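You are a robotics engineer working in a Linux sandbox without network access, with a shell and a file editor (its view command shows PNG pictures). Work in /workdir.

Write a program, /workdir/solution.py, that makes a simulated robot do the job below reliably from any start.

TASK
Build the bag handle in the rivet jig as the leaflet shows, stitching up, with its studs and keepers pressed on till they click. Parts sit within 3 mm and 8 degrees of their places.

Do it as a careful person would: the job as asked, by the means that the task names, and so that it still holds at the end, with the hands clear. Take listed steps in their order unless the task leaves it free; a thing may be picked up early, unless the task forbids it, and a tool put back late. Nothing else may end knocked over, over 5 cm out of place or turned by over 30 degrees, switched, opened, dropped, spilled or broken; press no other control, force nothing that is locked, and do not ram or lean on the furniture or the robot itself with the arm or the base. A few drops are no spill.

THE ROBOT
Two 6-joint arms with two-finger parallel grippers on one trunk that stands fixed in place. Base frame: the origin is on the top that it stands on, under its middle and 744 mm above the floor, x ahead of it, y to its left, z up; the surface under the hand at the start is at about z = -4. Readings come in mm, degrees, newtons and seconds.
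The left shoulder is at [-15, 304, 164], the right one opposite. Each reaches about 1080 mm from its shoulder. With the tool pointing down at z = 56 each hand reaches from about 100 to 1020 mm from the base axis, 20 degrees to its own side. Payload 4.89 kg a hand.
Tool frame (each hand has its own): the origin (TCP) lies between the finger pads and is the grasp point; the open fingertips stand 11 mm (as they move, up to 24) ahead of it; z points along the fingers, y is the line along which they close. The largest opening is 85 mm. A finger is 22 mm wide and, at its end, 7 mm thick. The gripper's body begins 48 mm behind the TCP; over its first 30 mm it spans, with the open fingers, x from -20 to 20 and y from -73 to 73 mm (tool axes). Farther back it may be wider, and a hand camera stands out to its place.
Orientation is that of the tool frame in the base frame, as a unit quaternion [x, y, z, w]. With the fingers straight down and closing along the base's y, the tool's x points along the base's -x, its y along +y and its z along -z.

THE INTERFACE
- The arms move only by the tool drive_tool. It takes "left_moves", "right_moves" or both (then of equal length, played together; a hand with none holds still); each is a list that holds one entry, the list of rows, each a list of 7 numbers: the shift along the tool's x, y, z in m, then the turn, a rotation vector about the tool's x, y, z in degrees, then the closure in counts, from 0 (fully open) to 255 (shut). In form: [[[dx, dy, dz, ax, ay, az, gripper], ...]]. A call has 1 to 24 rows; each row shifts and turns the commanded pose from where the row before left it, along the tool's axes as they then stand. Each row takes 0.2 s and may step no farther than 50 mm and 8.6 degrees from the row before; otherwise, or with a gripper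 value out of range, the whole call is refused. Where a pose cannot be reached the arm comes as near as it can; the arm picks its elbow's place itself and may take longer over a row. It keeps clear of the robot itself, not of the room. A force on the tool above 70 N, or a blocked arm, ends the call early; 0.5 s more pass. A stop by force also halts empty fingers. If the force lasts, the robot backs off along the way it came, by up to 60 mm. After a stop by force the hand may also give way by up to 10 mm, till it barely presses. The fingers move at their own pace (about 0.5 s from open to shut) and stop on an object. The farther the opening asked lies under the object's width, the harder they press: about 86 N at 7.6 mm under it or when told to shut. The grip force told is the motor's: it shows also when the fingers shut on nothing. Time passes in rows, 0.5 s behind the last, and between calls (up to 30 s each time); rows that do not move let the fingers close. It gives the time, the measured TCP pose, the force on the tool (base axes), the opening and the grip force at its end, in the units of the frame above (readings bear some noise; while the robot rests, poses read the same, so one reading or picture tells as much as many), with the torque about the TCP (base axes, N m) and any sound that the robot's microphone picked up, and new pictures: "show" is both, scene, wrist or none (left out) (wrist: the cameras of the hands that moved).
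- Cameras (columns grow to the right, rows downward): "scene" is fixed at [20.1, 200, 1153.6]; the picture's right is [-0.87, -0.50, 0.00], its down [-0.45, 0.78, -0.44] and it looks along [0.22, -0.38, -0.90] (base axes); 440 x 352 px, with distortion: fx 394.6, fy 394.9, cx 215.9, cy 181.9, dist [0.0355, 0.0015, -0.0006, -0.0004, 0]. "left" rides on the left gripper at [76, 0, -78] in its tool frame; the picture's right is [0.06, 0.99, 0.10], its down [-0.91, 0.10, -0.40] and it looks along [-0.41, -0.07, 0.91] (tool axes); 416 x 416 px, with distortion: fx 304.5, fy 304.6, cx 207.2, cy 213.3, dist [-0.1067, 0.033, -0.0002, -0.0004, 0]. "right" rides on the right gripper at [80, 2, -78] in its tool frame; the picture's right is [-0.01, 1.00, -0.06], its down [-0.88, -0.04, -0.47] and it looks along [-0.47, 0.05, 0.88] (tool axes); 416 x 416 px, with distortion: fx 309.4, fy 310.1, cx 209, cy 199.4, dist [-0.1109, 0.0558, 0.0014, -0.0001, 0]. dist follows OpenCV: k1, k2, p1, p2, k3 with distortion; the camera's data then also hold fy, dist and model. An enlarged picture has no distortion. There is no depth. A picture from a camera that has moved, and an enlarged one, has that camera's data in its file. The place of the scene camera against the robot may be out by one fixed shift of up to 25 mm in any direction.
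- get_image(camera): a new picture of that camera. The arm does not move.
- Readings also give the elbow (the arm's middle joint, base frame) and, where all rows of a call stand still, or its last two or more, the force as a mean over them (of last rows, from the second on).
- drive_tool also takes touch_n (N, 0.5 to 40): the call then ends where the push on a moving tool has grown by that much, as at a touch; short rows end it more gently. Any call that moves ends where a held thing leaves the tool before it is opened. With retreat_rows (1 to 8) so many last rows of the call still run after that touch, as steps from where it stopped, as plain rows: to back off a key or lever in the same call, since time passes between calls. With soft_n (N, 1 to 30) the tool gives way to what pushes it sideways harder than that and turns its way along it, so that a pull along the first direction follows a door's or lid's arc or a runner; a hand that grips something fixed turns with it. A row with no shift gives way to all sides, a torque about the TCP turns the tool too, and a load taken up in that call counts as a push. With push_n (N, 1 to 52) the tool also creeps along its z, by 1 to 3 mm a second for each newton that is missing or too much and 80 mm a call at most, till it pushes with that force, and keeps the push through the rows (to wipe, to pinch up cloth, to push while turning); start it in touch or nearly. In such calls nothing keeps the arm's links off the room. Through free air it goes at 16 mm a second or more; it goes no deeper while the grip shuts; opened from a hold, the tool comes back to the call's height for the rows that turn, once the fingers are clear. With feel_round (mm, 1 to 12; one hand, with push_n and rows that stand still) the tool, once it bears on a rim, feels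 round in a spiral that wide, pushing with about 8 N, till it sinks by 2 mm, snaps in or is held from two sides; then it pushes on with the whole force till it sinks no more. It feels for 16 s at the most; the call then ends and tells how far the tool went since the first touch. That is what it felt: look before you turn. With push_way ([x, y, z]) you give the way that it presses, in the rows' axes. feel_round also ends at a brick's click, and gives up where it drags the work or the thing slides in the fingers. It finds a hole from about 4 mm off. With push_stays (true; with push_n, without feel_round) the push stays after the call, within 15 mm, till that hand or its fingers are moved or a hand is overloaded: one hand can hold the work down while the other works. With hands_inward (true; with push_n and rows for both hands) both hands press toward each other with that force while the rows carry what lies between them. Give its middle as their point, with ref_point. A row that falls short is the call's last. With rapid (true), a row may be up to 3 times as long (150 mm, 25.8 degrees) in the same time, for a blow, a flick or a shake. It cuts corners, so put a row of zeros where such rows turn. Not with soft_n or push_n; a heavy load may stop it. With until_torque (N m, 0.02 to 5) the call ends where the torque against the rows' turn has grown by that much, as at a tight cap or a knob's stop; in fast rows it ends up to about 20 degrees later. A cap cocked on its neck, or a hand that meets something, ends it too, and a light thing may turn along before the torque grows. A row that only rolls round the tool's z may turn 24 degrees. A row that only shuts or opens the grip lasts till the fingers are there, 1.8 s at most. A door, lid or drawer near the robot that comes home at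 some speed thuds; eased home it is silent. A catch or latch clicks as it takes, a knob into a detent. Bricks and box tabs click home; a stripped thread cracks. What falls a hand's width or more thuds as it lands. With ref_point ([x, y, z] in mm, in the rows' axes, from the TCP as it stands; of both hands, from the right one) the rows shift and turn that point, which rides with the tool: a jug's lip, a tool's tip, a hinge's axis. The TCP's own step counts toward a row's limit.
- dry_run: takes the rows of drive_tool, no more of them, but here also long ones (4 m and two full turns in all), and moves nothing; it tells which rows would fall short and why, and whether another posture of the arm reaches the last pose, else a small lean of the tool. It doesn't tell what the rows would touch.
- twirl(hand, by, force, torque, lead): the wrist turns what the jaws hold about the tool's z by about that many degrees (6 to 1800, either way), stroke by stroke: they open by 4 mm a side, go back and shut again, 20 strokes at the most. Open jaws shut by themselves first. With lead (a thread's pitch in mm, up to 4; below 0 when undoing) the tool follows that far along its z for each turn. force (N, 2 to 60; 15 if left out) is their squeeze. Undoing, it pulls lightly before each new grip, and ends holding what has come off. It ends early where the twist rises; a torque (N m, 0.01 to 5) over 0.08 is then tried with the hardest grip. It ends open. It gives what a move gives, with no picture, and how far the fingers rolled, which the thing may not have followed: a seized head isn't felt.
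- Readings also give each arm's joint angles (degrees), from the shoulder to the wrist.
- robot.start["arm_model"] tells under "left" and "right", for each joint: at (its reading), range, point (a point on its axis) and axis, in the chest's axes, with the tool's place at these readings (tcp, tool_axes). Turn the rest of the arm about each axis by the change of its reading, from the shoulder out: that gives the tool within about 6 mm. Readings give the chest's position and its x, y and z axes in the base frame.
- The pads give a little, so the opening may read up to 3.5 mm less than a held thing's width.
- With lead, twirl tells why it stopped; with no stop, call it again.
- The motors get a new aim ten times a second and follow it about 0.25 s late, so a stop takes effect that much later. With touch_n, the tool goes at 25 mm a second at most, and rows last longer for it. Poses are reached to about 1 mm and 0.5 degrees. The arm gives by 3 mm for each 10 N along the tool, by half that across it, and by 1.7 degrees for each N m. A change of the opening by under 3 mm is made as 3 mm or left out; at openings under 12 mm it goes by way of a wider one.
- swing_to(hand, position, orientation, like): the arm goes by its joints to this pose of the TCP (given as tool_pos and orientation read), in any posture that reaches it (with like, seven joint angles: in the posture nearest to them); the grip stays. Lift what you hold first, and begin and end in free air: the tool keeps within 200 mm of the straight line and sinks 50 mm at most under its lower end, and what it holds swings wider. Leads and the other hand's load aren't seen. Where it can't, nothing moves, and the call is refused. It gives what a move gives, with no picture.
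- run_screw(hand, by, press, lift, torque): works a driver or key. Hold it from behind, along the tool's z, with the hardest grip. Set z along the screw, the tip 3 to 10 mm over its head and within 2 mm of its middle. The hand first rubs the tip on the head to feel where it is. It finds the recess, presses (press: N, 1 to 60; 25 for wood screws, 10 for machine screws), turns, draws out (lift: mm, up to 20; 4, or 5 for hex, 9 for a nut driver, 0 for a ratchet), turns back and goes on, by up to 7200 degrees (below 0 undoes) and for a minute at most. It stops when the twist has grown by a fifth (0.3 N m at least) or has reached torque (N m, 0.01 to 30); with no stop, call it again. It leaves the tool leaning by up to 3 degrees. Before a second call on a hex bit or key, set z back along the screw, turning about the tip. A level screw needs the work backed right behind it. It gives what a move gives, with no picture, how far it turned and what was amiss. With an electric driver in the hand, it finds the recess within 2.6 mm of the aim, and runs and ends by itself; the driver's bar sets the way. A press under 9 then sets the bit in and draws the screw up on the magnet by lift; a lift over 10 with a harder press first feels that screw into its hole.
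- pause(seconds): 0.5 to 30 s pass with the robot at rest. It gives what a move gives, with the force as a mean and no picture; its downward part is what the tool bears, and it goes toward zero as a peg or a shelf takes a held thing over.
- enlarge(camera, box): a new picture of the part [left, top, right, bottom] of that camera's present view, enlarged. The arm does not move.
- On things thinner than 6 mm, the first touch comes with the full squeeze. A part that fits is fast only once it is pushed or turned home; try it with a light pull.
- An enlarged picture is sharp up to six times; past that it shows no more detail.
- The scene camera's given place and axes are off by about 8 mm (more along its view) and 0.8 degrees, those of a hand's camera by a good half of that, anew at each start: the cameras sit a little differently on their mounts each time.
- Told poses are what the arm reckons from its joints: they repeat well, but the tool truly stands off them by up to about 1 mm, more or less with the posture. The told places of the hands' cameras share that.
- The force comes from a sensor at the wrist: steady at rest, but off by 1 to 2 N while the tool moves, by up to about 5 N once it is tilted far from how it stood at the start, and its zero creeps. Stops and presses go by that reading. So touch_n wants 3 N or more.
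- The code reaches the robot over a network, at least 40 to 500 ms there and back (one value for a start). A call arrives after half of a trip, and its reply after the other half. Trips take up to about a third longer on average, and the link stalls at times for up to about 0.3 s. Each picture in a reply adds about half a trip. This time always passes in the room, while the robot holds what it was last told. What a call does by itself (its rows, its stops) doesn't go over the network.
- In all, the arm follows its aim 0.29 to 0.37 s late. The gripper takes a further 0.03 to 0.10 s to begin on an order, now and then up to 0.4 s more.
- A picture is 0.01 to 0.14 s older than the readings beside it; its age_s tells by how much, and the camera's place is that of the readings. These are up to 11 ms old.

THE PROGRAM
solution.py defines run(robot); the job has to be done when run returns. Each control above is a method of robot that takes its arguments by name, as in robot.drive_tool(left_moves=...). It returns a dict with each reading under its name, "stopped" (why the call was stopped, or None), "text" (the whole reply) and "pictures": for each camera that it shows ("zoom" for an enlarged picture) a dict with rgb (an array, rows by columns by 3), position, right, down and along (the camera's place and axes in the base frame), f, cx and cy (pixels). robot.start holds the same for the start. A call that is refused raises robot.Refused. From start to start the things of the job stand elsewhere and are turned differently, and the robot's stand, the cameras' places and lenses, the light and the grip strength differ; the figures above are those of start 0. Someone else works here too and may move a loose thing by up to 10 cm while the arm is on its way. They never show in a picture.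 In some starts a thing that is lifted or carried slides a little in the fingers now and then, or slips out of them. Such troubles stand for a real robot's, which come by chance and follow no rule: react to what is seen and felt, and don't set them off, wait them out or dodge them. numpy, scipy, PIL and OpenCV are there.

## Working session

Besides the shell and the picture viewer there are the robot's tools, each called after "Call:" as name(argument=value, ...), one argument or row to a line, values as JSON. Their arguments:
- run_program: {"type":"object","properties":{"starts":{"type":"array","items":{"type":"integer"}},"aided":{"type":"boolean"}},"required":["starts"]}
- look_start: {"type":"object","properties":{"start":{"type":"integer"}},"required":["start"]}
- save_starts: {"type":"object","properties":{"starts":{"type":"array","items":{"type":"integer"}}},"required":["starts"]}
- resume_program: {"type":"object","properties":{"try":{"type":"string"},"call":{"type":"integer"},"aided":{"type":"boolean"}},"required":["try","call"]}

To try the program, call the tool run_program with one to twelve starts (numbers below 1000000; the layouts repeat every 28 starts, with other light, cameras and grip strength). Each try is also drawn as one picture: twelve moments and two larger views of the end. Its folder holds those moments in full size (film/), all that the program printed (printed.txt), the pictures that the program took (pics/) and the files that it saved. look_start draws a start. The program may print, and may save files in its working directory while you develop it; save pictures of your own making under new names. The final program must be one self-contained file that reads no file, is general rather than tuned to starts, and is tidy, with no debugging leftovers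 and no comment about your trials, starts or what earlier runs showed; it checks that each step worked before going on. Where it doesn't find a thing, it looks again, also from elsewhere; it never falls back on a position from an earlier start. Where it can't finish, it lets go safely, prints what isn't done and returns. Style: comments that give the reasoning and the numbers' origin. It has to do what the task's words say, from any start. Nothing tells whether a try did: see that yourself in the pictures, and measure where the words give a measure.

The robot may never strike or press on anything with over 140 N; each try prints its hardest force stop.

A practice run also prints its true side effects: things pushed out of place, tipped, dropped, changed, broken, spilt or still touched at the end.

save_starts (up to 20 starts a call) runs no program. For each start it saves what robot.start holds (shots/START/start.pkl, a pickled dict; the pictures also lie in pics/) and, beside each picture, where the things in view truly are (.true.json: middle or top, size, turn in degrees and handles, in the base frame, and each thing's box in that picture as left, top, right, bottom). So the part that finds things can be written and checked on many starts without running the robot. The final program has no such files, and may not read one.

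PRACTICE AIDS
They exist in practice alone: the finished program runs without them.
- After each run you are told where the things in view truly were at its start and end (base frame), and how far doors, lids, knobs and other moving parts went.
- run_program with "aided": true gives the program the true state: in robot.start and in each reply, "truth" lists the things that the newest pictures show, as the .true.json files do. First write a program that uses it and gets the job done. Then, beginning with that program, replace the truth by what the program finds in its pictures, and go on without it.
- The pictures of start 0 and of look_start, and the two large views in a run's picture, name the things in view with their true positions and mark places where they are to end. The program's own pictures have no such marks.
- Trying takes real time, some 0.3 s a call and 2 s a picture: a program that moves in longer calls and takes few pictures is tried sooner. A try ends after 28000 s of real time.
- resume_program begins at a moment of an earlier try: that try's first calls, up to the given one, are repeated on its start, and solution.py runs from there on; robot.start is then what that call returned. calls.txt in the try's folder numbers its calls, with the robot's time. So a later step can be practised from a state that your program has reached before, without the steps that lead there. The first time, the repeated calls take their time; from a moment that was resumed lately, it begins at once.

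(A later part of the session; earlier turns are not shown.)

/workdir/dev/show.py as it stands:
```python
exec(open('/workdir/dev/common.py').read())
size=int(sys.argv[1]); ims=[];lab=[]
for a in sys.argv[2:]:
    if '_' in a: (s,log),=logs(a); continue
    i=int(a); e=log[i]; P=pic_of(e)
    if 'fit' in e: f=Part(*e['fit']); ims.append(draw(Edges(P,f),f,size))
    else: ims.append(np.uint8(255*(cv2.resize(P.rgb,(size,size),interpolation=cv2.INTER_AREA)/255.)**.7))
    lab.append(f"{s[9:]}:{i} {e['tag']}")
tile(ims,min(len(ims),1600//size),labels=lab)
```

```bash
cd /workdir && cat src/90_build.py src/95_run.py src/15_debug.py dev/main_y.py dev/main_d.py
```

```text
# ---------------------------------------------------------------------------------------------
# Building
# ---------------------------------------------------------------------------------------------
KIT = {"post": 5, "beige": 1, "black": 1, "core": 1, "tab": 2, "stud": 5, "keeper": 2}
OVER_POSTS = 34.0  # a part is brought over the bar this high: the posts stand 16 mm above it
# A part that has found its seat stops less than this above it (a stud or keeper rests on its
# catch, 1.5 mm high); one that has missed the post stops 4 mm high or more.
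FOUND_SEAT = 3.5
FOUND_POCKET = 1.8  # likewise for a post, which stops 3 mm high on its pocket's rim
PRESSES = (12, 22, 32, 42, 50, 60)  # N: a push fit takes up to 49, and friction some more
# Where a part ends on the jig, from how far above that it is let down slowly, and its possible turns.
Seat = collections.namedtuple("Seat", "name along up lead yaws")


def seats(bottom, top):
    """The leaflet's steps."""
    return ([Seat("post", x, -POCKET_DEPTH, 7, ANY_YAW) for x in POCKETS]
            + [Seat(bottom, 0, 0, 22, ALONG), Seat("core", 0, LEATHER, 18, ALONG),
               Seat("tab", POCKETS[0], LEATHER, 18, (180,)), Seat("tab", POCKETS[4], LEATHER, 18, (0,)),
               Seat(top, 0, 2 * LEATHER, 15, ALONG)]
            + [Seat("stud", x, 3 * LEATHER, 11, ANY_YAW) for x in POCKETS]
            + [Seat("keeper", x, 3 * LEATHER - 9, 13, ALONG) for x in (-87.5, 87.5)])


def seated(jig, seat):
    """The poses in which the part may sit."""
    return [Part(seat.name, jig.at((seat.along, 0, seat.up)), turn("z", jig.yaw + yaw), jig.scale)
            for yaw in seat.yaws]


def carry(hand, seat):
    """Bring the held part over its seat. Returns the pose in which it is to sit, or None."""
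    options, over = [], (OVER_POSTS - seat.up) * UP
    for goal in seated(hand.jig, seat):
        p, R = pose_for(hand.held, goal)
        cost, rest = hand.trouble([(p, R), (p + over, R)])
        cost += 2 * crowding(p, R, hand.opening, hand.jig.guides())
        options.append((cost + crowding(p, R, hand.opening + RELEASE, hand.jig.guides()), goal, rest))
    for cost, goal, rest in sorted(options, key=lambda option: option[0]):
        p, R = pose_for(hand.held, goal)
        if cost < np.inf and hand.other.park(rest) and hand.travel(p + over, R, then=[(p, R)]):
            note("carry", seat.name, seat.along, "yaw", wrap(bearing(-R[:, 0]) - hand.jig.yaw), "cost", cost, min(o[0] for o in options))
            return goal
    return None


def lower(hand, seat, goal):
    """Let the held part down into its seat, feeling for it if need be."""
    limit = FOUND_POCKET if seat.name == "post" else FOUND_SEAT
    for radius in (2, 3, 4):
        look_in_hand(hand)
        p, R = pose_for(hand.held, goal)
        if not hand.drive([(p + seat.lead * UP, R)], 5, rest=1, touch_n=8):
            hand.drive([(p - UP, R)], 1.5, touch_n=5)
        note("PLACE", seat.name, hand.p - p, hand.force)
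        # A light touch does not tell whether a post is right down in its shallow pocket.
        short = hand.p[2] - p[2]
        if short < seat.lead and (seat.name == "post" or short > limit - 0.5):
            hand.press(8, rows=1, feel_round=radius)
            note("  felt", hand.p - p, hand.force)
        if hand.p[2] - p[2] < limit and (hand.snapped or apart(hand.p, p) < radius + 2.5):
            return
        hand.rise(seat.lead, pace=5)
        hand.drive([(p + (OVER_POSTS - seat.up) * UP, R)], 5)
    raise Mishap(goal, "does not go into its seat")


def press_till_click(hand):
    """Press no harder than it takes. Returns whether the part bore it all without a click."""
    heights = []
    for force in PRESSES:
        hand.press(min(force, 52), rows=6)
        if force > 52:  # more cannot be asked for, but the arm is a spring of 0.4 mm a newton
            hand.drive([(hand.p - 0.4 * (force - 52) * UP, hand.R)], 2, rest=3)
        note("  press", force, hand.p, hand.force)
        heights.append(hand.p[2])
        sliding = heights[0] - heights[-1] > 4  # the catch itself gives by 1.5 mm
        if hand.snapped or sliding:
            break
    hand.press(4, rows=4)  # ease off, or the next move would start from the strained arm's aim
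    note("  eased", hand.p, hand.force)
    return not (hand.snapped or sliding)


def press_in_grip(hand, goal):
    """Press on a keeper till it latches or slides in the pads. The hardest grip keeps it square."""
    hand.squeeze(hand.opening - 9)
    p, R = pose_for(hand.held, goal)
    # It latches within 3 mm of its place on the top strip, which has 1.5 mm of play either way.
    for shift in (0, -2.5, 2.5, 0):
        hand.drive([(hand.p + 4 * UP, R), (p + 5 * UP + shift * goal.R[:, 0], R)], 2, rest=1)
        hand.drive([(hand.p - 6 * UP, R)], 1.5, touch_n=5)
        if not press_till_click(hand):
            break


def press_with_fingertips(hand, goal):
    """Press home a stud or keeper that rests on its catch."""
    top = goal.at((0, 0, goal.bounds()[1][2])) + fingertip(0) * UP
    R = aim(bearing(-hand.R[:, 0]))
    hand.drive([(top + 14 * UP, R)])
    hand.squeeze(0)
    touched = hand.drive([(top - 4 * UP, R)], 1.5, touch_n=4)
    note("  top", hand.p - top, hand.force)
    if touched and hand.p[2] - top[2] < 6:
        press_till_click(hand)
    hand.rise(25, pace=10)


def fit_in_seat(view, goal):
    """The best fit at a seat, of the part lying as it should or as it does when it has caught."""
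    if goal.name == "post":
        doubts = {0: (3, 3, 0.7, 0.5, 0.5, 2), COCKED: (3, 3, 0.7, 3, 3, 2)}
        poses = [goal.turned(turn("z", yaw) @ turn("y", COCKED)).moved(POCKET_DEPTH / 2 * UP)
                 for yaw in range(0, 360, 30)] + [goal]
    else:  # only a long strip shows its height well; the others are tried at certain heights
        doubts = {0: (3, 3, 2 if goal.kind.holes == len(POCKETS) else 0.5, 0.3, 1, 2)}
        poses = [goal.turned(goal.R @ turn("z", yaw / goal.kind.holes)).moved(z * UP)
                 for yaw in (-3, 0, 3) for z in (0, 7, 14)]
    seeds = [goal, *view.search(poses, goal.R.T[:2], (3, 3))]
    return max((view.refine(seed, goal.R, doubts[seed.lie]) for seed in seeds),
               key=lambda fit: fit.trust - DEPTH_DOUBT * (fit.lie > 0 or fit.p[2] > goal.p[2] + 4))


def look_down(hand, point, yaws):
    """Bring the camera over a point, facing one of the ways. Returns whether it is in view."""
    for yaw in yaws:
        cost, rest = hand.trouble([(point + HOVER * UP, aim(yaw))], 45)
        if cost < np.inf and hand.other.park(rest) and hand.travel(point + HOVER * UP, aim(yaw), 45):
            return True
    # A hand that has just let go there may see it without turning.
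    hand.drive([(at_height(hand.p, max(point[2] + HOVER, hand.p[2])), hand.R)], opening=45, rest=1)
    return apart(hand.p, point) < 130 and hand.preview().shows(point, 40)


def sits(hand, seat):
    """Whether pictures show the post or the leather in its seat; None if none could be taken."""
    goal, facing, verdict = seated(hand.jig, seat)[0], bearing(-hand.R[:, 0]), None
    for yaws in ((0, 30, -30), (90, -90, 60, -60), (180, 150, 210)):
        if not look_down(hand, goal.p, np.add(facing, yaws)):
            continue
        verdict = False
        view = Edges(keep("check", hand.zoom(goal.box(8)), part=(goal.name, goal.p, goal.R, goal.scale)), goal)
        found = fit_in_seat(view, goal)
        LOG[-1]["fit"] = (found.name, found.p, found.R, found.scale, found.trust)
        note("check", len(LOG) - 1, seat.name, (found.p - goal.p) @ goal.R, "turn", angle_between(found.R, goal.R), found.slant, "trust", found.trust)
        # Of leather on the jig the edges on the shady side may not show, and the heights of its
        # ends are seen to 4 mm only. Lying on something, it has one end 6 mm high or more.
        shown = (found.trust > SEEN and view.brassy(found) if seat.name == "post"
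                 else found.trust > 0.4 and dyed(view.picture, found, seat.name))
        raised = (found.box() - goal.box())[:, 2]
        if shown and found.lie:
            break
        if shown and apart(found.p, goal.p) < (2.2 if seat.name == "post" else 3) \
                and -3 < raised.min() and raised.max() < 5.5:
            return True
    return verdict


class Builder:
    """Works through the leaflet's steps, beginning a step again when something goes wrong."""

    def __init__(self, place, order):
        self.stock = Stock(place)
        self.picker = Picker(place, self.stock)
        self.steps = seats(*order)

    def to_do(self):
        return [seat for seat in self.steps if seat not in self.stock.built]

    def check_layer(self, names):
        """Something that fell or was fetched from the jig may have upset what was built."""
        hand = self.picker.hand.other
        hand.other.park()
        for seat in self.stock.built:
            if seat.name in names and sits(hand, seat) is False:
                raise Mishap(self.stock.built.pop(seat), "is no longer in its seat")

    def fit(self, seat):
        goals, clicks = seated(self.stock.jig, seat), seat.name in ("stud", "keeper")
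        hand, goal = self.picker.take(seat.name, goals), goals[0]
        picture = look_in_hand(hand)
        if seat.name == "black" and not dyed(picture, hand.held.moved(hand.p, hand.R), "black"):
            self.picker.turn_over()
            raise Mishap(goal, "lay with its stitching down")
        if self.stock.upset and seat.name in ("beige", "black"):  # about to cover a layer for good
            self.check_layer(("core", "tab") if seat.up else ("post",))
        hand.snapped = False
        try:
            goal = carry(hand, seat) or hand.park() and carry(hand, seat)
            if not goal:
                raise Mishap(goals[0], "cannot be brought to the jig in this grip")
            lower(hand, seat, goal)
            if seat.name == "keeper" and not hand.snapped:
                press_in_grip(hand, goal)
        except Mishap as mishap:
            # A part that leaves the fingers over its seat may have dropped in, or snapped on.
            if hand.held or not (hand.snapped if clicks else apart(mishap.part.p, goal.p) < 10):
                raise
        let_go(hand)
        if seat.name == "stud" or seat.name == "keeper" and not hand.snapped:
            press_with_fingertips(hand, goal)
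        if clicks:
            hand.rise(20)
            if not hand.snapped:
                raise Mishap(goal, "did not click on")
        elif not sits(hand, seat):
            raise Mishap(goal, "is not seen in its seat")
        self.stock.built[seat] = goal

    def recover(self, part):
        """Get the hand free after a mishap, and see where the part has got to."""
        hand = self.picker.hand
        if hand.held:
            held = hand.held
            if part.kind.round:  # a lost one may be in the seat already, so look there first
                self.stock.expect(part)
            try:
                self.picker.set_down(held.R.T)
            except Mishap as mishap:
                self.recover(mishap.part)
            if part.name == held.name:
                return
        elif hand.opening < WIDE_OPEN - RELEASE:
            let_go(hand)
        self.stock.look_round(part)
        self.stock.expect(part)

    def build(self):
        self.stock.survey(KIT)
        mishaps = collections.Counter()
        while self.to_do():
            seat = self.to_do()[0]
            try:
                self.fit(seat)
            except Mishap as mishap:
                note("MISHAP", mishap, self.picker.hand.p, self.picker.hand.reply["t"])
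                print(f"Trying again: {mishap}.")
                mishaps[seat] += 1
                self.recover(mishap.part)
                if mishaps[seat] > 11:
                    raise Failed(mishap) from None


def run(robot):
    place, builder = Workplace(robot), None
    try:
        order = place.read_leaflet()
        jig = place.find_jig()
        for hand in place.hands:
            place.calibrate(hand, jig)
            jig = hand.jig
        builder = Builder(place, order)
        builder.build()
        print("The handle is built; all studs and keepers have clicked.")
    except (Failed, robot.Refused) as reason:
        missing = collections.Counter(seat.name for seat in builder.to_do()) if builder else KIT
        listed = ", ".join(f"{count} x {KINDS[name].title}" for name, count in missing.items())
        print(f"The handle is not finished: {reason}. Still to be fitted: {listed}.")
    for hand in place.hands:
        with contextlib.suppress(Mishap, robot.Refused):
            if hand.held:
                builder.picker.set_down(hand.held.R.T)
    for hand in place.hands:
        with contextlib.suppress(robot.Refused):
            hand.park()


import pickle, time
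np.set_printoptions(precision=2, suppress=True, linewidth=200)
LOG = []
RINGS = []
TRUTH = [None]
QUIET = False
NOTES = []
def note(*a):
    line = ' '.join(str(round(float(x), 2) if isinstance(x, (float, np.floating)) else x) for x in a)
    NOTES.append(line)
    if not QUIET: print(line)


def keep(tag, picture, **more):
    right, down, along = picture.told_axes.T
    data = dict(rgb=picture.rgb, position=picture.told_place, right=right, down=down, along=along, f=picture.focal[0], fy=picture.focal[1], cx=picture.middle[0] + .5, cy=picture.middle[1] + .5, dist=picture.dist)
    hand = picture.hand
    LOG.append(dict(tag=tag, hand=hand.name, data=data, p=picture.tool_p, R=picture.tool_R, opening=picture.opening, error=hand.camera_error.copy(), grey=hand.grey, jig=None if hand.jig is None else hand.jig.numbers, other=(hand.other.p, hand.other.R), t=hand.reply["t"], truth=TRUTH[-1], **more))
    return picture


TRACE = []
def odd(hand, rows, options):
    TRACE.append(dict(t=hand.reply["t"], hand=hand.name, rows=rows, options=options, p=hand.p, R=hand.R, force=hand.force, opening=hand.opening, stopped=hand.reply["stopped"], held=hand.held and hand.held.name, grip=hand.reply[hand.name + "_grip_force"]))
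    lines = [l for l in hand.reply["text"].split("\n") if not l.startswith(("t:", "left_", "right_", "chest ", "left joints", "right joints", "head pan", "stops so far", "hardest press"))]
    lines = [l.replace("the force on the tool changed by as much as was asked", "touch").split("; the commanded")[0] for l in lines]
    if lines: note("   >>", round(hand.reply["t"], 1), " | ".join(lines)[:260])


_run = run
def run(robot):
    global QUIET
    QUIET = True
    try:
        _run(robot)
    finally:
        pickle.dump(LOG, open('log.pkl', 'wb')); pickle.dump(TRACE, open('trace.pkl', 'wb')); open('notes.txt', 'w').write('\n'.join(NOTES) + '\n')
DROPS = dict(tab=4, core=2, beige=1, black=3)
_carry = carry
_dice = np.random.default_rng(int(time.time()))
def carry(hand, seat):
    """Practice only: let the part fall somewhere on the way, to exercise the recovery."""
    if DROPS.get(seat.name, 0) > (2 if seat.name == "tab" and seat.along < 0 else 0):
        DROPS[seat.name] -= 1
        for goal in seated(hand.jig, seat):
            p, R = pose_for(hand.held, goal)
            hand.other.park()
            path = hand.route(p + (OVER_POSTS - seat.up) * UP, R)
            if path:
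                k = int(len(path) * _dice.uniform(0, 1) ** 0.6) + 1
                hand.drive(path[:k], 25, rest=1)
                note("DROP", seat.name, k, len(path), hand.p)
                hand.squeeze(hand.opening + 8)
    return _carry(hand, seat)


def run(robot):
    global QUIET
    QUIET = True
    place, builder = Workplace(robot), None
    try:
        order = place.read_leaflet()
        rough = place.find_jig()
        for hand in place.hands:
            place.calibrate(hand, rough)
            rough = hand.jig
        builder = Builder(place, order)
        builder.steps = builder.steps[:11]; builder.build()
        print("built", round(place.left.reply["t"]))
    except (Failed, robot.Refused) as reason:
        print("FAILED", reason, builder and [s.name for s in builder.to_do()])
    finally:
        try:
            for hand in place.hands:
                hand.park()
        finally:
            pickle.dump(LOG, open('log.pkl', 'wb')); pickle.dump(TRACE, open('trace.pkl', 'wb')); open('notes.txt', 'w').write('\n'.join(NOTES) + '\n')
```

```bash
cd /workdir && cat src/70_find.py; grep -n "handover\|turn over" runs/04[3-8]*/notes.txt | cut -c1-220 | tail -30
```

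```text
# ---------------------------------------------------------------------------------------------
# Keeping track of the loose parts
# ---------------------------------------------------------------------------------------------
REST_HEIGHT = 18.0  # of the rests on which the leather lies, to about 2 mm
POST_HEIGHT = 16.0  # above the bar


def overlap(one, other):
    return flat_gap(one.balls(), other.balls()) < -3


def on_robot(point):
    """Whether a place is on the feet of the arms or the mast, whose bolts pass for small parts."""
    return (apart(point, (0, 0)) < 65 or point[0] < 10
            or np.abs(np.abs(point[:2]) - ARM_FOOT[:2]).max() < 92)


class Stock:
    """Where loose parts have been sighted, and how often each bit of the table has been seen."""

    def __init__(self, place):
        self.place, self.jig = place, place.left.jig
        self.sightings, self.refuted = [], []
        self.built = {}  # the parts that are in place, by their seats
        self.in_the_way = [self.jig.balls()]
        self.upset = False  # once something has gone wrong, parts may also lie on the jig
        self.strays = set()  # the sightings made since then: these parts may lie on any face
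        self.missing = None  # the part that last went astray, as it was last known
        cells = corners(*(np.arange(low, high, 30) for low, high in TABLE.T), [place.table])
        self.cells = cells[place.on_table(cells, 20)]
        self.dice = np.random.default_rng(0)
        self.focus_on(self.jig.middle, 650)

    # -- what is known to be there

    def slabs(self):
        """The corners of the jig's plate and bar and of the leather on it, from the bottom up."""
        return self.jig.slabs() + [part.box() for part in self.built.values() if part.kind.holes]

    def ground(self, points):
        """The height of the table, the jig or the handle under each point."""
        heights = np.full(len(points), self.jig.table)
        for slab in self.slabs():
            start, sides = slab[0, :2], slab[[2, 4], :2] - slab[0, :2]
            within = (np.asarray(points)[:, :2] - start) @ np.linalg.inv(sides)
            heights[((within > 0) & (within < 1)).all(1)] = slab[:, 2].max()
        return heights

    def levels(self, part):
        """The heights at which a part that was sighted here might rest."""
        around = part.middle() + corners(*[range(-24, 25, 8)] * 2, [0])
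        levels = {part.foot(), *self.ground(np.vstack([around, part.balls()[:, :3]]))}
        levels.add(self.jig.table + PLATE_TOP)  # the boards of the rests are about as thick
        if part.kind.holes:
            levels.add(self.jig.table + REST_HEIGHT)
            if self.jig.covers(part.balls()[:, :3]).any():
                levels.add(self.jig.middle[2] + POST_HEIGHT)
        levels = sorted(levels)
        return [level for level, lower in zip(levels, [-np.inf] + levels) if level > lower + 1.5]

    def oddness(self, part):
        """1 if a loose part cannot lie like this, in the air or inside something; 0 if it well may."""
        ground = self.ground(np.vstack([part.middle(), part.box(), part.balls()[:, :3]]))
        solid = [other.middle() for other in self.built.values()
                 if other.name == part.name or other.name == "stud" and not part.kind.holes]
        solid += [box.mean(0) for box in self.jig.fittings() if not part.kind.holes]
        # The rests, the posts and the arms' base plates are not counted as ground.
        raised = part.foot() - ground.max() - REST_HEIGHT * bool(part.kind.holes)
        if raised > 9 or part.middle()[2] + 4 < ground[0] \
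                or any(apart(middle, part.middle()) < 7 for middle in solid):
            return 1.0
        sunk = ground[0] - part.foot() - POCKET_DEPTH * (part.name == "post")
        return 0.12 * (raised > 3 or sunk > 3 and not part.kind.holes)

    def neighbours(self, of=None):
        """Balls round the things that the fingers must miss when they go for a part."""
        loose = [part for name in KINDS for trust, part in self.likely(name)
                 if trust > 0.5 and not (of and overlap(of, part))]
        return np.vstack(self.in_the_way + [part.balls() for part in (*loose, *self.built.values())])

    def note_bump(self, hand, part):
        """Note what a finger has met beside a part: under either, unless one is near a known thing."""
        half, neighbours = hand.opening / 2 + 4, self.neighbours(part)
        tips = corners([0], (-half, half), [fingertip(hand.opening) + 4]) @ hand.R.T + hand.p
        tips = [np.r_[tip, 6][None] for tip in tips]
        self.in_the_way += [tip for tip in tips if gap(tip, neighbours) < 8] or tips

    # -- sightings

    def paint_out_jig(self, view):
        """Give the jig and the handle the table's colour, so that only what lies on them shows."""
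        def under(*bodies):
            return view.lay(np.float32(view.picture.cover(bodies))) > 0.5

        built = self.built.values()
        covered = under(*self.jig.fittings(), *(part.box() for part in built if not part.kind.holes),
                        *(part.at(RING) for part in built if part.name == "tab"))
        foreign = np.zeros_like(covered)
        for slab in reversed(self.slabs()):
            top = under(slab[1::2]) & view.seen & ~ndimage.binary_dilation(covered)
            if self.upset and top.any():
                # Shade only darkens a face; a thing on it is brighter or of another tint.
                change = view.colours - np.median(view.colours[top], 0)
                foreign |= top & ((change[..., 0] > 0.4) | (np.abs(change[..., 1:]).max(2) > 0.22))
            covered |= under(slab)
        foreign = ndimage.binary_dilation(ndimage.binary_opening(foreign, np.ones((3, 3))))
        view.colours[ndimage.binary_dilation(covered, iterations=2) & ~foreign] = wood_colour(view)

    def scan(self, picture):
        """Note the parts that a picture shows."""
        place = self.place
        spotters = [(spot_leather, REST_HEIGHT, 3.0), (spot_metal, 0, 1.5)]
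        if self.missing and self.missing.name == "black":
            spotters.append((spot_overturned, 0, 1.5))
        for spot, foot, grain in spotters:
            view = place.table_view(picture, place.table + max(foot + 3, 7), grain)
            if view.seen.sum() > 400:
                self.paint_out_jig(view)
                for name, middle, yaw, trust in spot(view, place.scale):
                    level = max(place.table + foot, *self.ground([middle]))
                    self.add(Part(name, at_height(middle, level), turn("z", yaw), place.scale, trust))

    def add(self, part):
        """Note a sighting, with a trust that allows for where such a part is to be expected."""
        def twin(other):
            return other.name == part.name and overlap(other, part)

        if self.missing and self.missing.name == part.name:  # a fallen part is harder to spot
            part.trust **= 1 - 0.5 * math.exp(-(apart(part.p, self.missing.p) / 150) ** 2)
        if part.trust < 0.15:
            return
        near = max(np.ptp(part.box(), axis=0).max() / 3, 20)
        let_downs = sum(twin(other) and apart(other.p, part.p) < near for other in self.refuted)
        part.trust *= 0.5 ** (let_downs + 1.5 * on_robot(part.p))
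        twins = list(filter(twin, self.sightings))
        if part.trust >= max([other.trust for other in twins] + [0.1]):
            self.sightings = [other for other in self.sightings if other not in twins] + [part]
            if self.upset and self.strays.issuperset(twins):
                self.strays.add(part)

    def expect(self, part):
        """Note where a part should have come to rest. It is the next of its kind to be taken."""
        settled = part.turned(turn("z", part.yaw) @ turn("y", part.lie))
        ground = self.ground([settled.middle()])[0] + REST_HEIGHT * bool(part.kind.holes)
        settled = settled.moved((settled.foot().clip(self.jig.table, ground) - settled.foot()) * UP)
        settled.trust = 1.0
        self.sightings.append(settled)
        self.strays.add(settled)

    def forget(self, part):
        """Strike out what was sighted at a part's place, but not the parts that lie on or under it."""
        self.sightings = [other for other in self.sightings if not overlap(other, part)
                          or bool(other.kind.holes) != bool(part.kind.holes) and other.trust > 0.7]

    def likely(self, name):
        """Sightings of one kind as (trust, part), the likeliest first."""
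        leather = [part for part in self.sightings if part.kind.holes and part.trust > 0.6]
        rated = []
        for part in self.sightings:
            if part.name == name:
                # Rails, rings and holes pass for small parts, and a piece of the core for a tab.
                doubtful = any(other.kind.holes > part.kind.holes
                               and flat_gap(other.balls(), part.balls()) < 8 for other in leather)
                rated.append((part.trust * (0.5 if doubtful else 1), part))
        return sorted(rated, key=lambda pair: -pair[0])

    # -- searching

    def focus_on(self, point, spread):
        """Begin a new search, which starts within `spread` of the point and widens as it goes on."""
        self.focus, self.spread, self.least_trust = point, spread, 0.6
        self.looks = np.zeros(len(self.cells))

    def look(self):
        """Scan the picture that shows most of what has been seen least round the focus."""
        place, views = self.place, []
        x, y, _ = (self.cells - self.focus).T
        worth = 0.15 ** self.looks * np.exp(-(x / min(self.spread, 330)) ** 2 - (y / self.spread) ** 2)
        wanted = worth > worth.max() / 30
        cells, worth = self.cells[wanted], worth[wanted]
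        farthest = min(200 + self.spread, 440)
        self.spread, self.least_trust = min(1.4 * self.spread, 650), 0.88 * self.least_trust
        for cell in self.dice.choice(cells, 90, p=worth / worth.sum()):
            for hand in place.hands:
                R = aim(self.dice.uniform(-180, 180), self.dice.triangular(-24, -24, 5))
                sight = self.dice.uniform(0.8, 1) * farthest * R @ hand.camera_axes[:, 2]
                p, rest = hand.camera_at(cell - sight, R), hand.other.rests[0]
                if hand.clearance(hand.posture(p, R), rest) > ROOMY + 10 and p[0] > 50:
                    shown = place.unhidden(hand.preview(p, R), cells, rest)
                    busy = np.linalg.norm(hand.other.p - rest.p) < 20
                    views.append((worth[shown].sum() * (1.3 if busy else 1), hand, rest, p, R))
        for _, hand, rest, p, R in sorted(views, key=lambda view: -view[0])[:8]:
            if hand.other.park(rest) and hand.travel(p, R, WIDE_OPEN):
                picture = keep("survey", hand.snap(), built=[(b.name, b.p, b.R, b.scale) for b in self.built.values()])
                self.scan(picture)
                # A part at the edge of the view may be missed, so that counts as less of a look.
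                self.looks += np.mean([place.unhidden(picture, self.cells + shift, hand.other.now)
                                       for shift in corners((-16, 16), (-16, 16), [10])], 0) ** 3
                note("view", len(LOG) - 1, hand.name, p, (self.looks < 1).sum(), "t", hand.reply["t"])
                break
        self.looks[wanted] += 0.15  # or places that no camera can see would be tried for ever

    def look_round(self, part):
        """Look for a part that has gone astray."""
        self.upset, self.missing = True, part
        self.focus_on(part.middle(), 80 + np.ptp(part.box(), axis=0).max() / 2)
        self.look()
        self.look()

    def survey(self, wanted):
        """Look round until the wanted numbers of parts have been sighted well."""
        for _ in range(9):
            if all(sum(trust > 0.7 for trust, _ in self.likely(name)) >= count
                   for name, count in wanted.items()):
                break
            self.look()
        self.least_trust = 0.45

    def best(self, name):
        """Take the likeliest sighting of a kind off the list; for a poor one, look on first."""
        for _ in range(22):
            trust, part = (self.likely(name) + [(0, None)])[0]
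            if trust > self.least_trust:
                self.sightings.remove(part)
                return part
            self.look()
        raise Failed(f"no {KINDS[name].title} was found")


runs/048_start227/notes.txt:144:turn over 529
runs/048_start227/notes.txt:146:  handover [   8.61  260.89  167.84 -123.67   47.74    1.33] [-76.14 270.21 347.3   64.46 108.25  33.98] None 25.2 [-1.3  0.1  0.3] [ 0.5 -1.2  3.7]
runs/048_start227/notes.txt:176:turn over 484
runs/048_start227/notes.txt:177:  handover [-53.69 308.   389.85  77.58  92.32 -11.62] [   6.59  425.81  187.51 -107.87   46.72  155.13] None 25.2 [ 2.  -0.6  3.9] [-1.5  0.1 -0.5]
runs/048_start230/notes.txt:268:turn over 347
runs/048_start230/notes.txt:269:  handover [-13.02 351.49 719.93   5.88  87.95  11.23] [ -57.57  627.16  117.77 -179.68   83.65  120.65] None 24.2 [ 2.   5.7 -0.1] [0.2 1.3 0.1]
```

```bash
cd /workdir && grep -h "handover" runs/*/notes.txt | cut -c1-200; sed -n 262,330p runs/048_start230/notes.txt | cut -c1-260
```

```text
  handover [-53.42 398.27 259.01  83.13  78.63 -11.59] [ 31.64 369.94 118.91 -98.25  56.75 -14.31] None 23.7 [-0.7  1.5  1.7] [-0.1  0.6 -3.1]
  handover [-50.44 325.84 231.81  88.6   73.5  -22.75] [ 26.22 335.56 150.23 -92.32  49.39 -23.85] None 23.7 [-1.2 -0.4  0.7] [-0.7  0.4 -3. ]
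  handover [  17.15  385.25  148.11 -124.84   58.6    -4.81] [ -60.66  375.78  375.92   60.97   96.07 -161.35] None 23.3 [-2.1 -0.2  2.2] [-3.5  1.6 -3.5]
  handover [-51.79 490.69 264.88  85.05  86.69 -17.73] [ 23.68 541.29 144.53 -96.24  58.75 159.32] None 23.7 [-1.2  0.3  0.9] [-0.2  0.5 -3.3]
  handover [-67.73 260.71 222.    87.14 113.1   47.35] [   6.4   340.54  141.13  -93.35   51.8  -135.85] None 25.9 [ 3.5  2.1 -1.2] [ 1.6 -3.1  0.2]
  handover [  19.74  444.82  171.32 -114.87   44.17  -46.09] [-28.61 395.18 278.31  68.24  52.06 138.86] None 25.9 [ 0.3 -1.9  0.4] [ 3.7  1.6 -1.6]
  handover [   0.74  371.13  106.64 -147.62   27.19 -119.79] [ -3.75 307.49 307.76  37.14  29.48  65.41] None 25.9 [-0.2 -0.6  1.6] [ 2.9  2.2 -1.7]
  handover [-43.54 500.35 241.74  85.9   84.06  42.62] [ 20.32 598.07 141.85 -94.85  60.62  41.15] None 25.9 [ 5.4  3.1 -1.2] [ 0.8 -2.2  0.2]
  handover [-23.84 228.4  247.7   93.03  30.72 -29.24] [ 21.45 232.69 202.13 -87.33  28.91 150.93] None 23.7 [-0.9  0.4  2.2] [-1.4 -0.2 -3.5]
  handover [-56.23 431.13 240.02  90.21 102.47 -25.25] [ 11.   565.11 166.43 -90.28  57.51 154.74] None 26.4 [ 2.2  1.8 -2.4] [ 1.  -2.  -3.3]
  handover [-71.81 300.73 358.78  66.82 117.08 -75.09] [   8.87  310.6   153.43 -114.74   58.65   80.76] None 23.1 [1.9 1.9 2.4] [-2.9 -0.2  2.8]
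  handover [-37.18 331.67 308.81  79.23  88.97 -86.27] [   8.83  533.37  208.27 -102.31   61.41  -92.07] None 25.9 [ 3.5  2.4 -0.8] [ 1.8 -3.1 -0.1]
  handover [  17.52  444.37  172.35 -121.54   66.72    1.62] [ -67.03  454.58  393.64   59.01  109.24 -152.81] None 25.9 [ 1.1 -2.1  0.8] [ 2.8  2.5 -1.4]
  handover [-64.62 421.38 350.09  87.22  97.73  -9.92] [ 31.63 377.9  249.99 -92.9   64.75 -11.52] None 24.3 [-2.   1.   5.1] [2.5 0.9 1.6]
  handover [-58.1  415.65 230.09 100.25  88.31  -9.46] [ 30.89 402.37 259.59 -78.97  61.26  -4.32] None 24.4 [2.  3.  0.4] [ 3.4 -0.7 -0.7]
  handover [-34.73 361.36 259.94  79.93  44.24   6.  ] [  36.21  267.59  110.93 -100.32   45.83    5.89] None 25.7 [-3.8  3.5  1.2] [-2.7 -0.9 -0.1]
  handover [   8.61  260.89  167.84 -123.67   47.74    1.33] [-76.14 270.21 347.3   64.46 108.25  33.98] None 25.2 [-1.3  0.1  0.3] [ 0.5 -1.2  3.7]
  handover [-53.69 308.   389.85  77.58  92.32 -11.62] [   6.59  425.81  187.51 -107.87   46.72  155.13] None 25.2 [ 2.  -0.6  3.9] [-1.5  0.1 -0.5]
  handover [-13.02 351.49 719.93   5.88  87.95  11.23] [ -57.57  627.16  117.77 -179.68   83.65  120.65] None 24.2 [ 2.   5.7 -0.1] [0.2 1.3 0.1]
hover black 0.24 [350.41 450.53  -0.3 ] left -75 25 0 (180, 0, 0) t 1560.4
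inspect 185 black [356.99 455.36  18.39] [ 6.58  4.83 18.68] yaw 0.27 slant 0.39 trust 0.36 1.0 stray
hover black 1.0 [356.99 455.36  18.39] left -75 25 0 (180, 0, 0) t 1563.7
inspect 186 black [356.89 455.25  20.08] [-0.09 -0.11  1.7 ] yaw -0.05 slant 1.12 trust 0.0 0.99 stray
  grip [ 0.32  0.16 -0.23] w -0.01 18.7 [0.4 1.6 0.7] [72.88 -0.01 21.62]
held 187 [72.92 -0.14 22.43] [ 0.04 -0.25  0.81] [-0.03 -0.12 -0.16] trust 0.73 0.73 w 24.2
turn over 347
  handover [-13.02 351.49 719.93   5.88  87.95  11.23] [ -57.57  627.16  117.77 -179.68   83.65  120.65] None 24.2 [ 2.   5.7 -0.1] [0.2 1.3 0.1]
MISHAP the stitched strip lay with its stitching down [251.9 197.4 427.2] 1601.3
  no way right [387.41 385.66  96.82] route
  no way right [242.97 406.99  96.82] route
  no way right [ 388.52 -425.34  335.  ] route
  no way right [ 388.52 -425.34  335.  ] route
  no way right [ 388.52 -425.34  335.  ] route
  no way right [ 387.5 -424.8  334. ] route
  no way right [ 388.52 -425.34  335.  ] route
   >> 1617.9 the right wrist leant on something, up to 80 N | stopped in row 13 (right hand): the arm was blocked (hand on something outside)
set down black [322.24 196.   357.51] 173.6 1617.9
   >> 1619.1 the right wrist leant on something, up to 49 N
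   >> 1620.4 the right wrist leant on something, up to 77 N | stopped in row 4 (right hand): the arm was blocked (hand on something outside)
   >> 1625.2 the right forearm leant on something, up to 68 N | stopped in row 19 (right hand): the force on the tool passed its limit at 89 N (the readings are from after the stop)
travel off right stopped in row 19 (right hand): the force on the tool passed its limit at 89 N (the readings are from after the stop); the commanded pose is now the measured one [-168.21 -189.12  135.4 ]
   >> 1626.6 the right forearm leant on something, up to 74 N | stopped in row 4 (right hand): the force on the tool passed its limit at 87 N (the readings are from after the stop)
   >> 1628.2 the right forearm leant on something, up to 68 N | stopped in row 3 (right hand): the force on the tool passed its limit at 91 N (the readings are from after the stop)
travel off right stopped in row 3 (right hand): the force on the tool passed its limit at 91 N (the readings are from after the stop); the commanded pose is now the measured one [-226.82  408.64  -85.8 ]
   >> 1629.9 the right forearm leant on something, up to 52 N
   >> 1631.4 the right forearm leant on something, up to 107 N | stopped in row 3 (right hand): the force on the tool passed its limit at 136 N (the readings are from after the stop)
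travel off right stopped in row 3 (right hand): the force on the tool passed its limit at 136 N (the readings are from after the stop); the commanded pose is now the measured one [-219.72  407.14  -86.4 ]
   >> 1632.7 the right forearm leant on something, up to 75 N | stopped in row 3 (right hand): the force on the tool passed its limit at 85 N (the readings are from after the stop)
   >> 1634.2 the right forearm leant on something, up to 69 N | stopped in row 3 (right hand): the force on the tool passed its limit at 91 N (the readings are from after the stop)
travel off right stopped in row 3 (right hand): the force on the tool passed its limit at 91 N (the readings are from after the stop); the commanded pose is now the measured one [-206.52  389.94  -84.5 ]
   >> 1635.8 the right forearm leant on something, up to 39 N | stopped in row 4 (right hand): the arm was blocked (hand on the other arm)
   >> 1637.2 the right wrist leant on something, up to 64 N
   >> 1638.9 the right forearm leant on something, up to 68 N | stopped in row 4 (right hand): the force on the tool passed its limit at 87 N (the readings are from after the stop)
travel off right stopped in row 4 (right hand): the force on the tool passed its limit at 87 N (the readings are from after the stop); the commanded pose is now the measured one [-202.32  381.44  -85.8 ]
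   >> 1640.5 the right forearm leant on something, up to 55 N | stopped in row 5 (right hand): the arm was blocked (hand on the other arm)
   >> 1641.6 the right wrist leant on something, up to 70 N | stopped in row 2 (right hand): the arm was blocked (hand on the other arm)
travel off right stopped in row 2 (right hand): the arm was blocked (hand on the other arm); the commanded pose is now the measured one [ 26.4 -34.7   1.5]
   >> 1642.6 the left upper arm leant on something, up to 38 N | stopped in row 2 (left hand): the arm was blocked (upper arm on the other arm)
   >> 1644.0 the right wrist leant on something, up to 44 N | stopped in row 3 (right hand): the arm was blocked (hand on the other arm)
travel off right stopped in row 3 (right hand): the arm was blocked (hand on the other arm); the commanded pose is now the measured one [ 23.6 -27.2   6.5]
   >> 1645.1 the right wrist leant on something, up to 21 N
  no way right [252.1  197.9  346.53] route
   >> 1648.0 the right forearm leant on something, up to 66 N | stopped in row 5 (right hand): the force on the tool passed its limit at 92 N (the readings are from after the stop)
travel off right stopped in row 5 (right hand): the force on the tool passed its limit at 92 N (the readings are from after the stop); the commanded pose is now the measured one [-178.2  352.7  -81.9]
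   >> 1650.0 the right forearm leant on something, up to 39 N
   >> 1654.8 the right forearm leant on something, up to 70 N | stopped in row 18 (right hand): the force on the tool passed its limit at 94 N (the readings are from after the stop)
travel off right stopped in row 18 (right hand): the force on the tool passed its limit at 94 N (the readings are from after the stop); the commanded pose is now the measured one [-295.82  184.14   51.1 ]
   >> 1656.2 the right forearm leant on something, up to 65 N | stopped in row 4 (right hand): the force on the tool passed its limit at 90 N (the readings are from after the stop)
   >> 1657.8 the right forearm leant on something, up to 104 N | stopped in row 4 (right hand): the force on the tool passed its limit at 120 N (the readings are from after the stop)
travel off right stopped in row 4 (right hand): the force on the tool passed its limit at 120 N (the readings are from after the stop); the commanded pose is now the measured one [-245.31 -426.62  271.  ]
   >> 1659.5 the right wrist leant on something, up to 463 N | stopped in row 4 (right hand): the force on the tool passed its limit at 149 N (the readings are from after the stop)
   >> 1662.0 the right forearm leant on something, up to 53 N | stopped in row 8 (right hand): the arm was blocked
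travel off right stopped in row 8 (right hand): the arm was blocked; the commanded pose is now the measured one [-236.58 -324.93  119.4 ]
   >> 1663.5 the right forearm leant on something, up to 64 N | stopped in row 5 (right hand): the force on the tool passed its limit at 86 N (the readings are from after the stop)
   >> 1665.7 the right forearm leant on something, up to 20 N
travel off right None [10.6  5.8  8. ]
   >> 1668.7 the right forearm leant on something, up to 13 N
hover black 1.0 [322.41 195.92  25.33] left 0 25 0 (0, -8, 0) t 1668.7
inspect 189 black [368.67 200.8   23.66] [46.26  4.88 -1.67] yaw -0.28 slant 0.0 trust 0.0 0.0 stray
   >> 1674.2 the right forearm leant on something, up to 13 N
   >> 1679.4 the right forearm leant on something, up to 13 N | heard: thud, thud
travel off right None [  2.07 -13.46 -17.4 ]
view 190 right [394.45 232.09 165.74] 1032 t 1683.4
view 191 right [319.72 173.26 208.99] 972 t 1687.4
view 192 right [226.82 230.81 208.96] 932 t 1696.6
view 193 right [199.1  -44.57 285.63] 822 t 1702.0
view 194 left [505.32 396.03 330.9 ] 665 t 1711.3
view 195 left [ 71.59 644.22 311.67] 552 t 1716.9
```

```bash
cd /workdir && python3 dev/show.py 400 048_start230 87 88 93 99 126 185; grep -n "def dyed" -B22 -A22 src/*.py | cut -d- -f3- | head -90
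```

```text
def surroundings(view, window):
    """The median colour of the square of `window` mm round each cell."""
    size = int(window / view.grain) | 1
    offset = np.array([4.0, 0.0, 0.0])
    packed = np.uint8(((view.colours - offset) * 64 + 128.5).clip(0, 255))
    nearest = ndimage.distance_transform_edt(~view.seen, return_indices=True)[1]
    return (cv2.medianBlur(packed[tuple(nearest)], size) - 128.0) / 64 + offset


def wood_colour(view):
    """The table's colour: it is the warmest of the large surfaces."""
    cells = view.colours[view.seen]
    return np.median(cells[np.abs(cells[:, 1] - np.percentile(cells[:, 1], 70)) < 0.08], 0)


def face_colour(picture, part):
    """The colour of a piece of leather, between its holes and its stitching."""
    low, high = part.bounds()
    lanes = corners(np.linspace(low[0] + 5, high[0] - 9, 40), (-6, 6), [LEATHER])
    return picture.colour(part.at(lanes))


src/46_spot.py:26:def dyed(picture, part, dye):
    """Whether a close-up shows the leather to have one of the DYES."""
    colour, (least, most) = face_colour(picture, part) - picture.hand.grey, DYES[dye]
    return (colour > least).all() and (colour < most).all()


def spot_metal(view, scale):
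    """Posts, studs and keepers in a top view, each as (name, middle, bearing, trust)."""
    tints, camera = view.colours - wood_colour(view), view.picture.pose()[0]
    bright, warm, _ = np.moveaxis(view.colours - surroundings(view, 48), 2, 0)
    # Brass is warmer than wood and steel colder; either may glint. Knots are merely dark.
    contrast = np.hypot(warm / np.where(warm > 0, 0.2, 0.12), bright.clip(0) / 0.4)
    # Where a part merges with a plate's corner, its brass or its glint still tells.
    brass = (tints[..., 1] > 0.2) & (tints[..., 1] > tints[..., 2] + 0.1)
    glint = ndimage.binary_dilation(ndimage.white_tophat(tints[..., 0], 7) > 0.35, iterations=3)
    found = []
    for mask, weight in ((contrast > 1, 1.0), (brass, 0.9), (glint & ~brass, 0.5)):
        mask = ndimage.binary_fill_holes(ndimage.binary_closing(mask & view.seen))
        for blob in rectangles(view, mask, 40):
            length, width = blob.length / scale, blob.width / scale
            if length > 48 or not 6 < width < 26:
                continue
            distance = view.distance(blob.middle)
```

View /workdir/out/a.png

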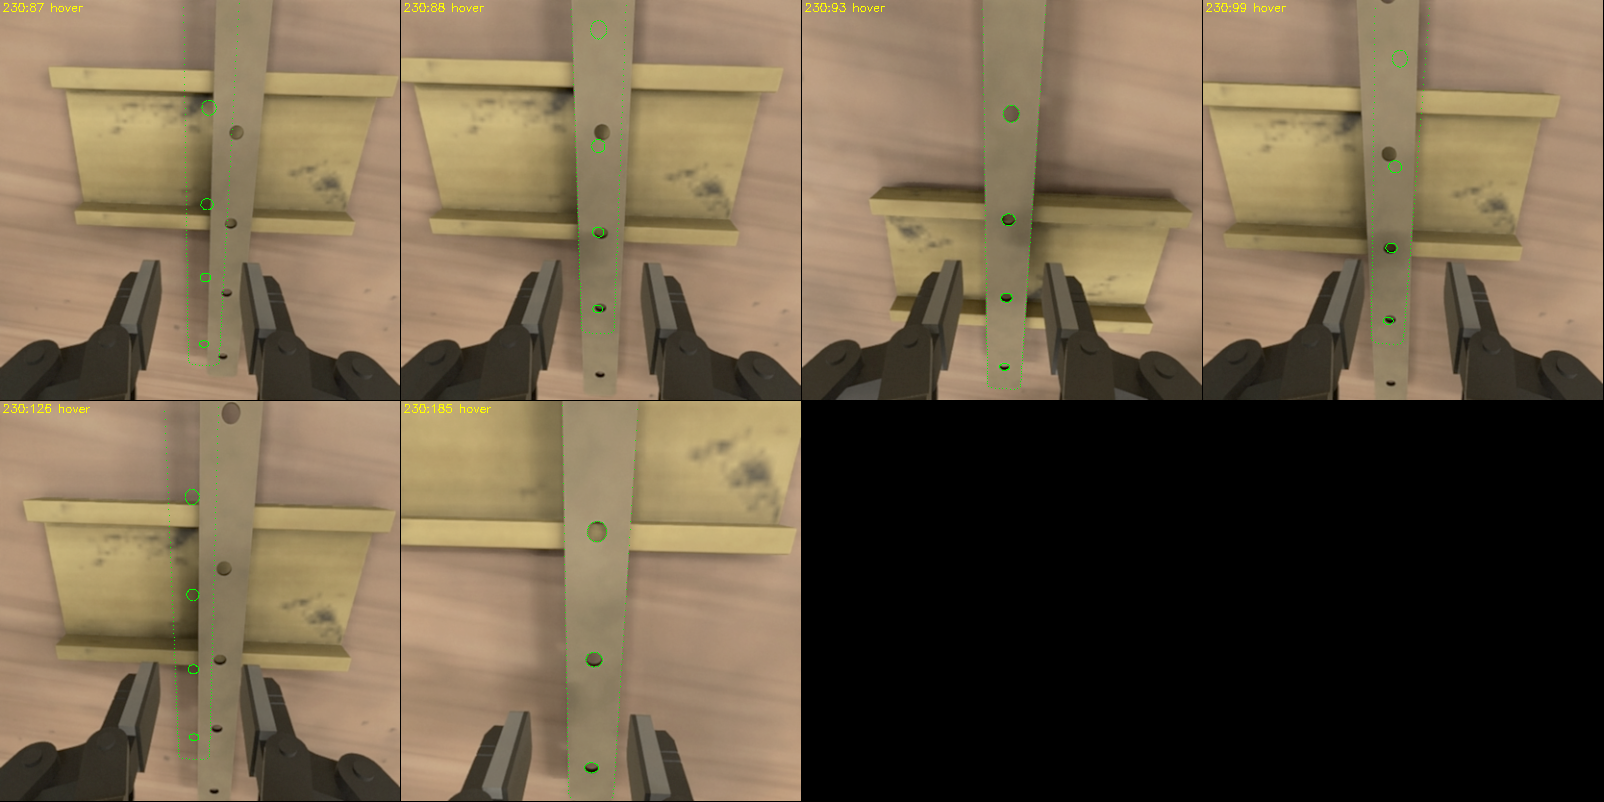

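```bash
cd /workdir && grep -n "DYES" -B4 -A6 src/44_parts.py src/46_spot.py | head -40; cat dev/in2.py; grep -n "inspect.*black\|MISHAP" runs/048_start230/notes.txt | cut -c1-170
```

```text
src/44_parts.py-42-Kind = collections.namedtuple("Kind", "title bodies rims lies holes round", defaults=(0, False))
src/44_parts.py-43-LEATHER, HOLE_RADIUS = 3.5, 3.7
src/44_parts.py-44-# The least and most brightness, warmth and redness of the leather in a close-up, against the jig's
src/44_parts.py-45-# grey steel. The stitched strip is black on its stitched face only; its other face is bare flesh.
src/44_parts.py:46:DYES = {"beige": ((-0.8, 0.24, 0.03), (1, 0.75, 0.3)), "core": ((-2, 0.4, 0.42), (0, 2, 2)),
src/44_parts.py-47-        "black": ((-3, -0.2, -0.12), (-0.5, 0.13, 0.12)), "tab": ((-2, 0.3, 0.22), (-0.1, 1.5, 0.8)),
src/44_parts.py-48-        "flesh": ((-0.9, 0.13, 0), (0.3, 0.35, 0.2))}
src/44_parts.py-49-RING = corners((30, 66), (-19, 19), (-3, 8))  # the box round a tab's ring and its loop
src/44_parts.py-50-ALONG, ACROSS, ANY_YAW = (0, 180), (90, 270), range(0, 360, 20)
src/44_parts.py-51-RIGHTING = (-60, 40)  # the hand can lean this far before its plug or its camera nears the table
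src/44_parts.py-52-COCKED = 14  # the lean of a post that has one side up on its pocket's rim
--
src/46_spot.py-23-    return picture.colour(part.at(lanes))
src/46_spot.py-24-
src/46_spot.py-25-
src/46_spot.py-26-def dyed(picture, part, dye):
src/46_spot.py:27:    """Whether a close-up shows the leather to have one of the DYES."""
src/46_spot.py:28:    colour, (least, most) = face_colour(picture, part) - picture.hand.grey, DYES[dye]
src/46_spot.py-29-    return (colour > least).all() and (colour < most).all()
src/46_spot.py-30-
src/46_spot.py-31-
src/46_spot.py-32-def spot_metal(view, scale):
src/46_spot.py-33-    """Posts, studs and keepers in a top view, each as (name, middle, bearing, trust)."""
src/46_spot.py-34-    tints, camera = view.colours - wood_colour(view), view.picture.pose()[0]
exec(open('/workdir/dev/fake.py').read())
QUIET=True
class H(FakeHand):
    def __init__(s,e):
        super().__init__(e); s.e=e; s.jig=Jig(e['jig']); s.other=s; s.reply={'t':0}
    def zoom(s,pts): return Picture(s,s.e['data'])
_P=world(0,[0,0,0,0,1])
def redo(log,i,stray=None):
    e=log[i]; h=H(e); _P.left.jig=h.jig; stock=Stock(_P)
    built=[x['built'] for x in log[:i+1] if 'built' in x][-1]
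    stock.built={j:Part(*b) for j,b in enumerate(built)}
    part=Part(*e['part']); f=inspect(h,part,stock,e.get('stray',False) if stray is None else stray); LOG.clear()
    return f,Edges(h.zoom(0),part)
23:MISHAP the rivet post was not gripped as planned [424.  250.3  27.2] 200.4
131:inspect 79 black [317.76 450.95  17.36] [ 2.3   0.47 -0.34] yaw 0.2 slant 0.0 trust 0.9 0.9 
135:MISHAP the stitched strip slipped out of the fingers [333.3 447.3 157.5] 574.1
139:inspect 83 black [314.01 457.45  16.63] [-19.75  10.26  -0.96] yaw 4.34 slant 0.0 trust 0.0 0.0 stray
141:inspect 84 black [357.36 439.91  17.42] [ 5.05  0.02 -0.29] yaw -1.58 slant 0.0 trust 0.9 0.9 stray
146:MISHAP the stitched strip slipped out of the fingers [357.  439.4 106. ] 609.5
150:inspect 87 black [344.43 441.09  16.93] [-11.63   1.61  -0.66] yaw 0.06 slant 0.0 trust 0.0 0.0 stray
152:inspect 88 black [314.97 454.18  -2.57] [-44.46  -2.56  -2.27] yaw 0.2 slant 0.0 trust 0.0 0.0 stray
158:inspect 93 black [356.75 455.4   17.35] [10.39 -3.31 17.65] yaw -0.14 slant 0.01 trust 0.0 0.0 stray
162:inspect 96 black [336.34 374.24  16.74] [18.21  4.36 -0.96] yaw 3.95 slant 0.0 trust 0.0 0.0 
166:inspect 99 black [315.94 458.32  -1.65] [-34.53  -5.78  -1.36] yaw -2.54 slant 0.0 trust 0.0 0.0 stray
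174:inspect 106 black [367.92 469.74  18.89] [-16.01 -24.13   1.19] yaw 1.26 slant 5.09 trust 0.17 0.26 stray
178:inspect 109 black [ 23.49 502.3   19.15] [-135.28   -4.84    1.45] yaw 0.24 slant 0.0 trust 0.0 0.65 stray
184:inspect 112 black [ 134.33 -441.23   17.06] [ -25.33 -116.38   -0.65] yaw -6.26 slant 0.0 trust 0.0 0.14 stray
199:inspect 126 black [325.78 440.01  -3.23] [-16.46  -6.82  -2.93] yaw 0.81 slant 0.0 trust 0.0 0.0 stray
213:inspect 139 black [127.91 519.59  27.46] [-21.82  -1.3    9.76] yaw 5.7 slant 3.82 trust 0.0 0.18 stray
227:inspect 152 black [472.41 427.36  17.27] [-41.25  -8.49  -0.43] yaw -3.28 slant 0.0 trust 0.0 0.0 stray
239:inspect 163 black [138.19 344.95  26.54] [-21.46  11.24   8.84] yaw 4.95 slant 8.8 trust 0.0 0.17 stray
257:inspect 180 black [36.54  8.94 45.01] [-16.16 -18.39  45.3 ] yaw -4.91 slant 19.05 trust 0.0 0.37 stray
263:inspect 185 black [356.99 455.36  18.39] [ 6.58  4.83 18.68] yaw 0.27 slant 0.39 trust 0.36 1.0 stray
265:inspect 186 black [356.89 455.25  20.08] [-0.09 -0.11  1.7 ] yaw -0.05 slant 1.12 trust 0.0 0.99 stray
270:MISHAP the stitched strip lay with its stitching down [251.9 197.4 427.2] 1601.3
321:inspect 189 black [368.67 200.8   23.66] [46.26  4.88 -1.67] yaw -0.28 slant 0.0 trust 0.0 0.0 stray
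333:inspect 197 black [ 159.26 -267.5    -1.58] [ -6.34   2.31 -19.28] yaw 0.84 slant 0.2 trust 0.36 0.93 stray
335:inspect 198 black [ 159.61 -267.57   -0.97] [ 0.35 -0.07  0.61] yaw -0.03 slant 0.19 trust 0.95 0.95 stray
368:MISHAP the dome stud slipped out of the fingers [388.5 -48.5  79.4] 1901.6
```

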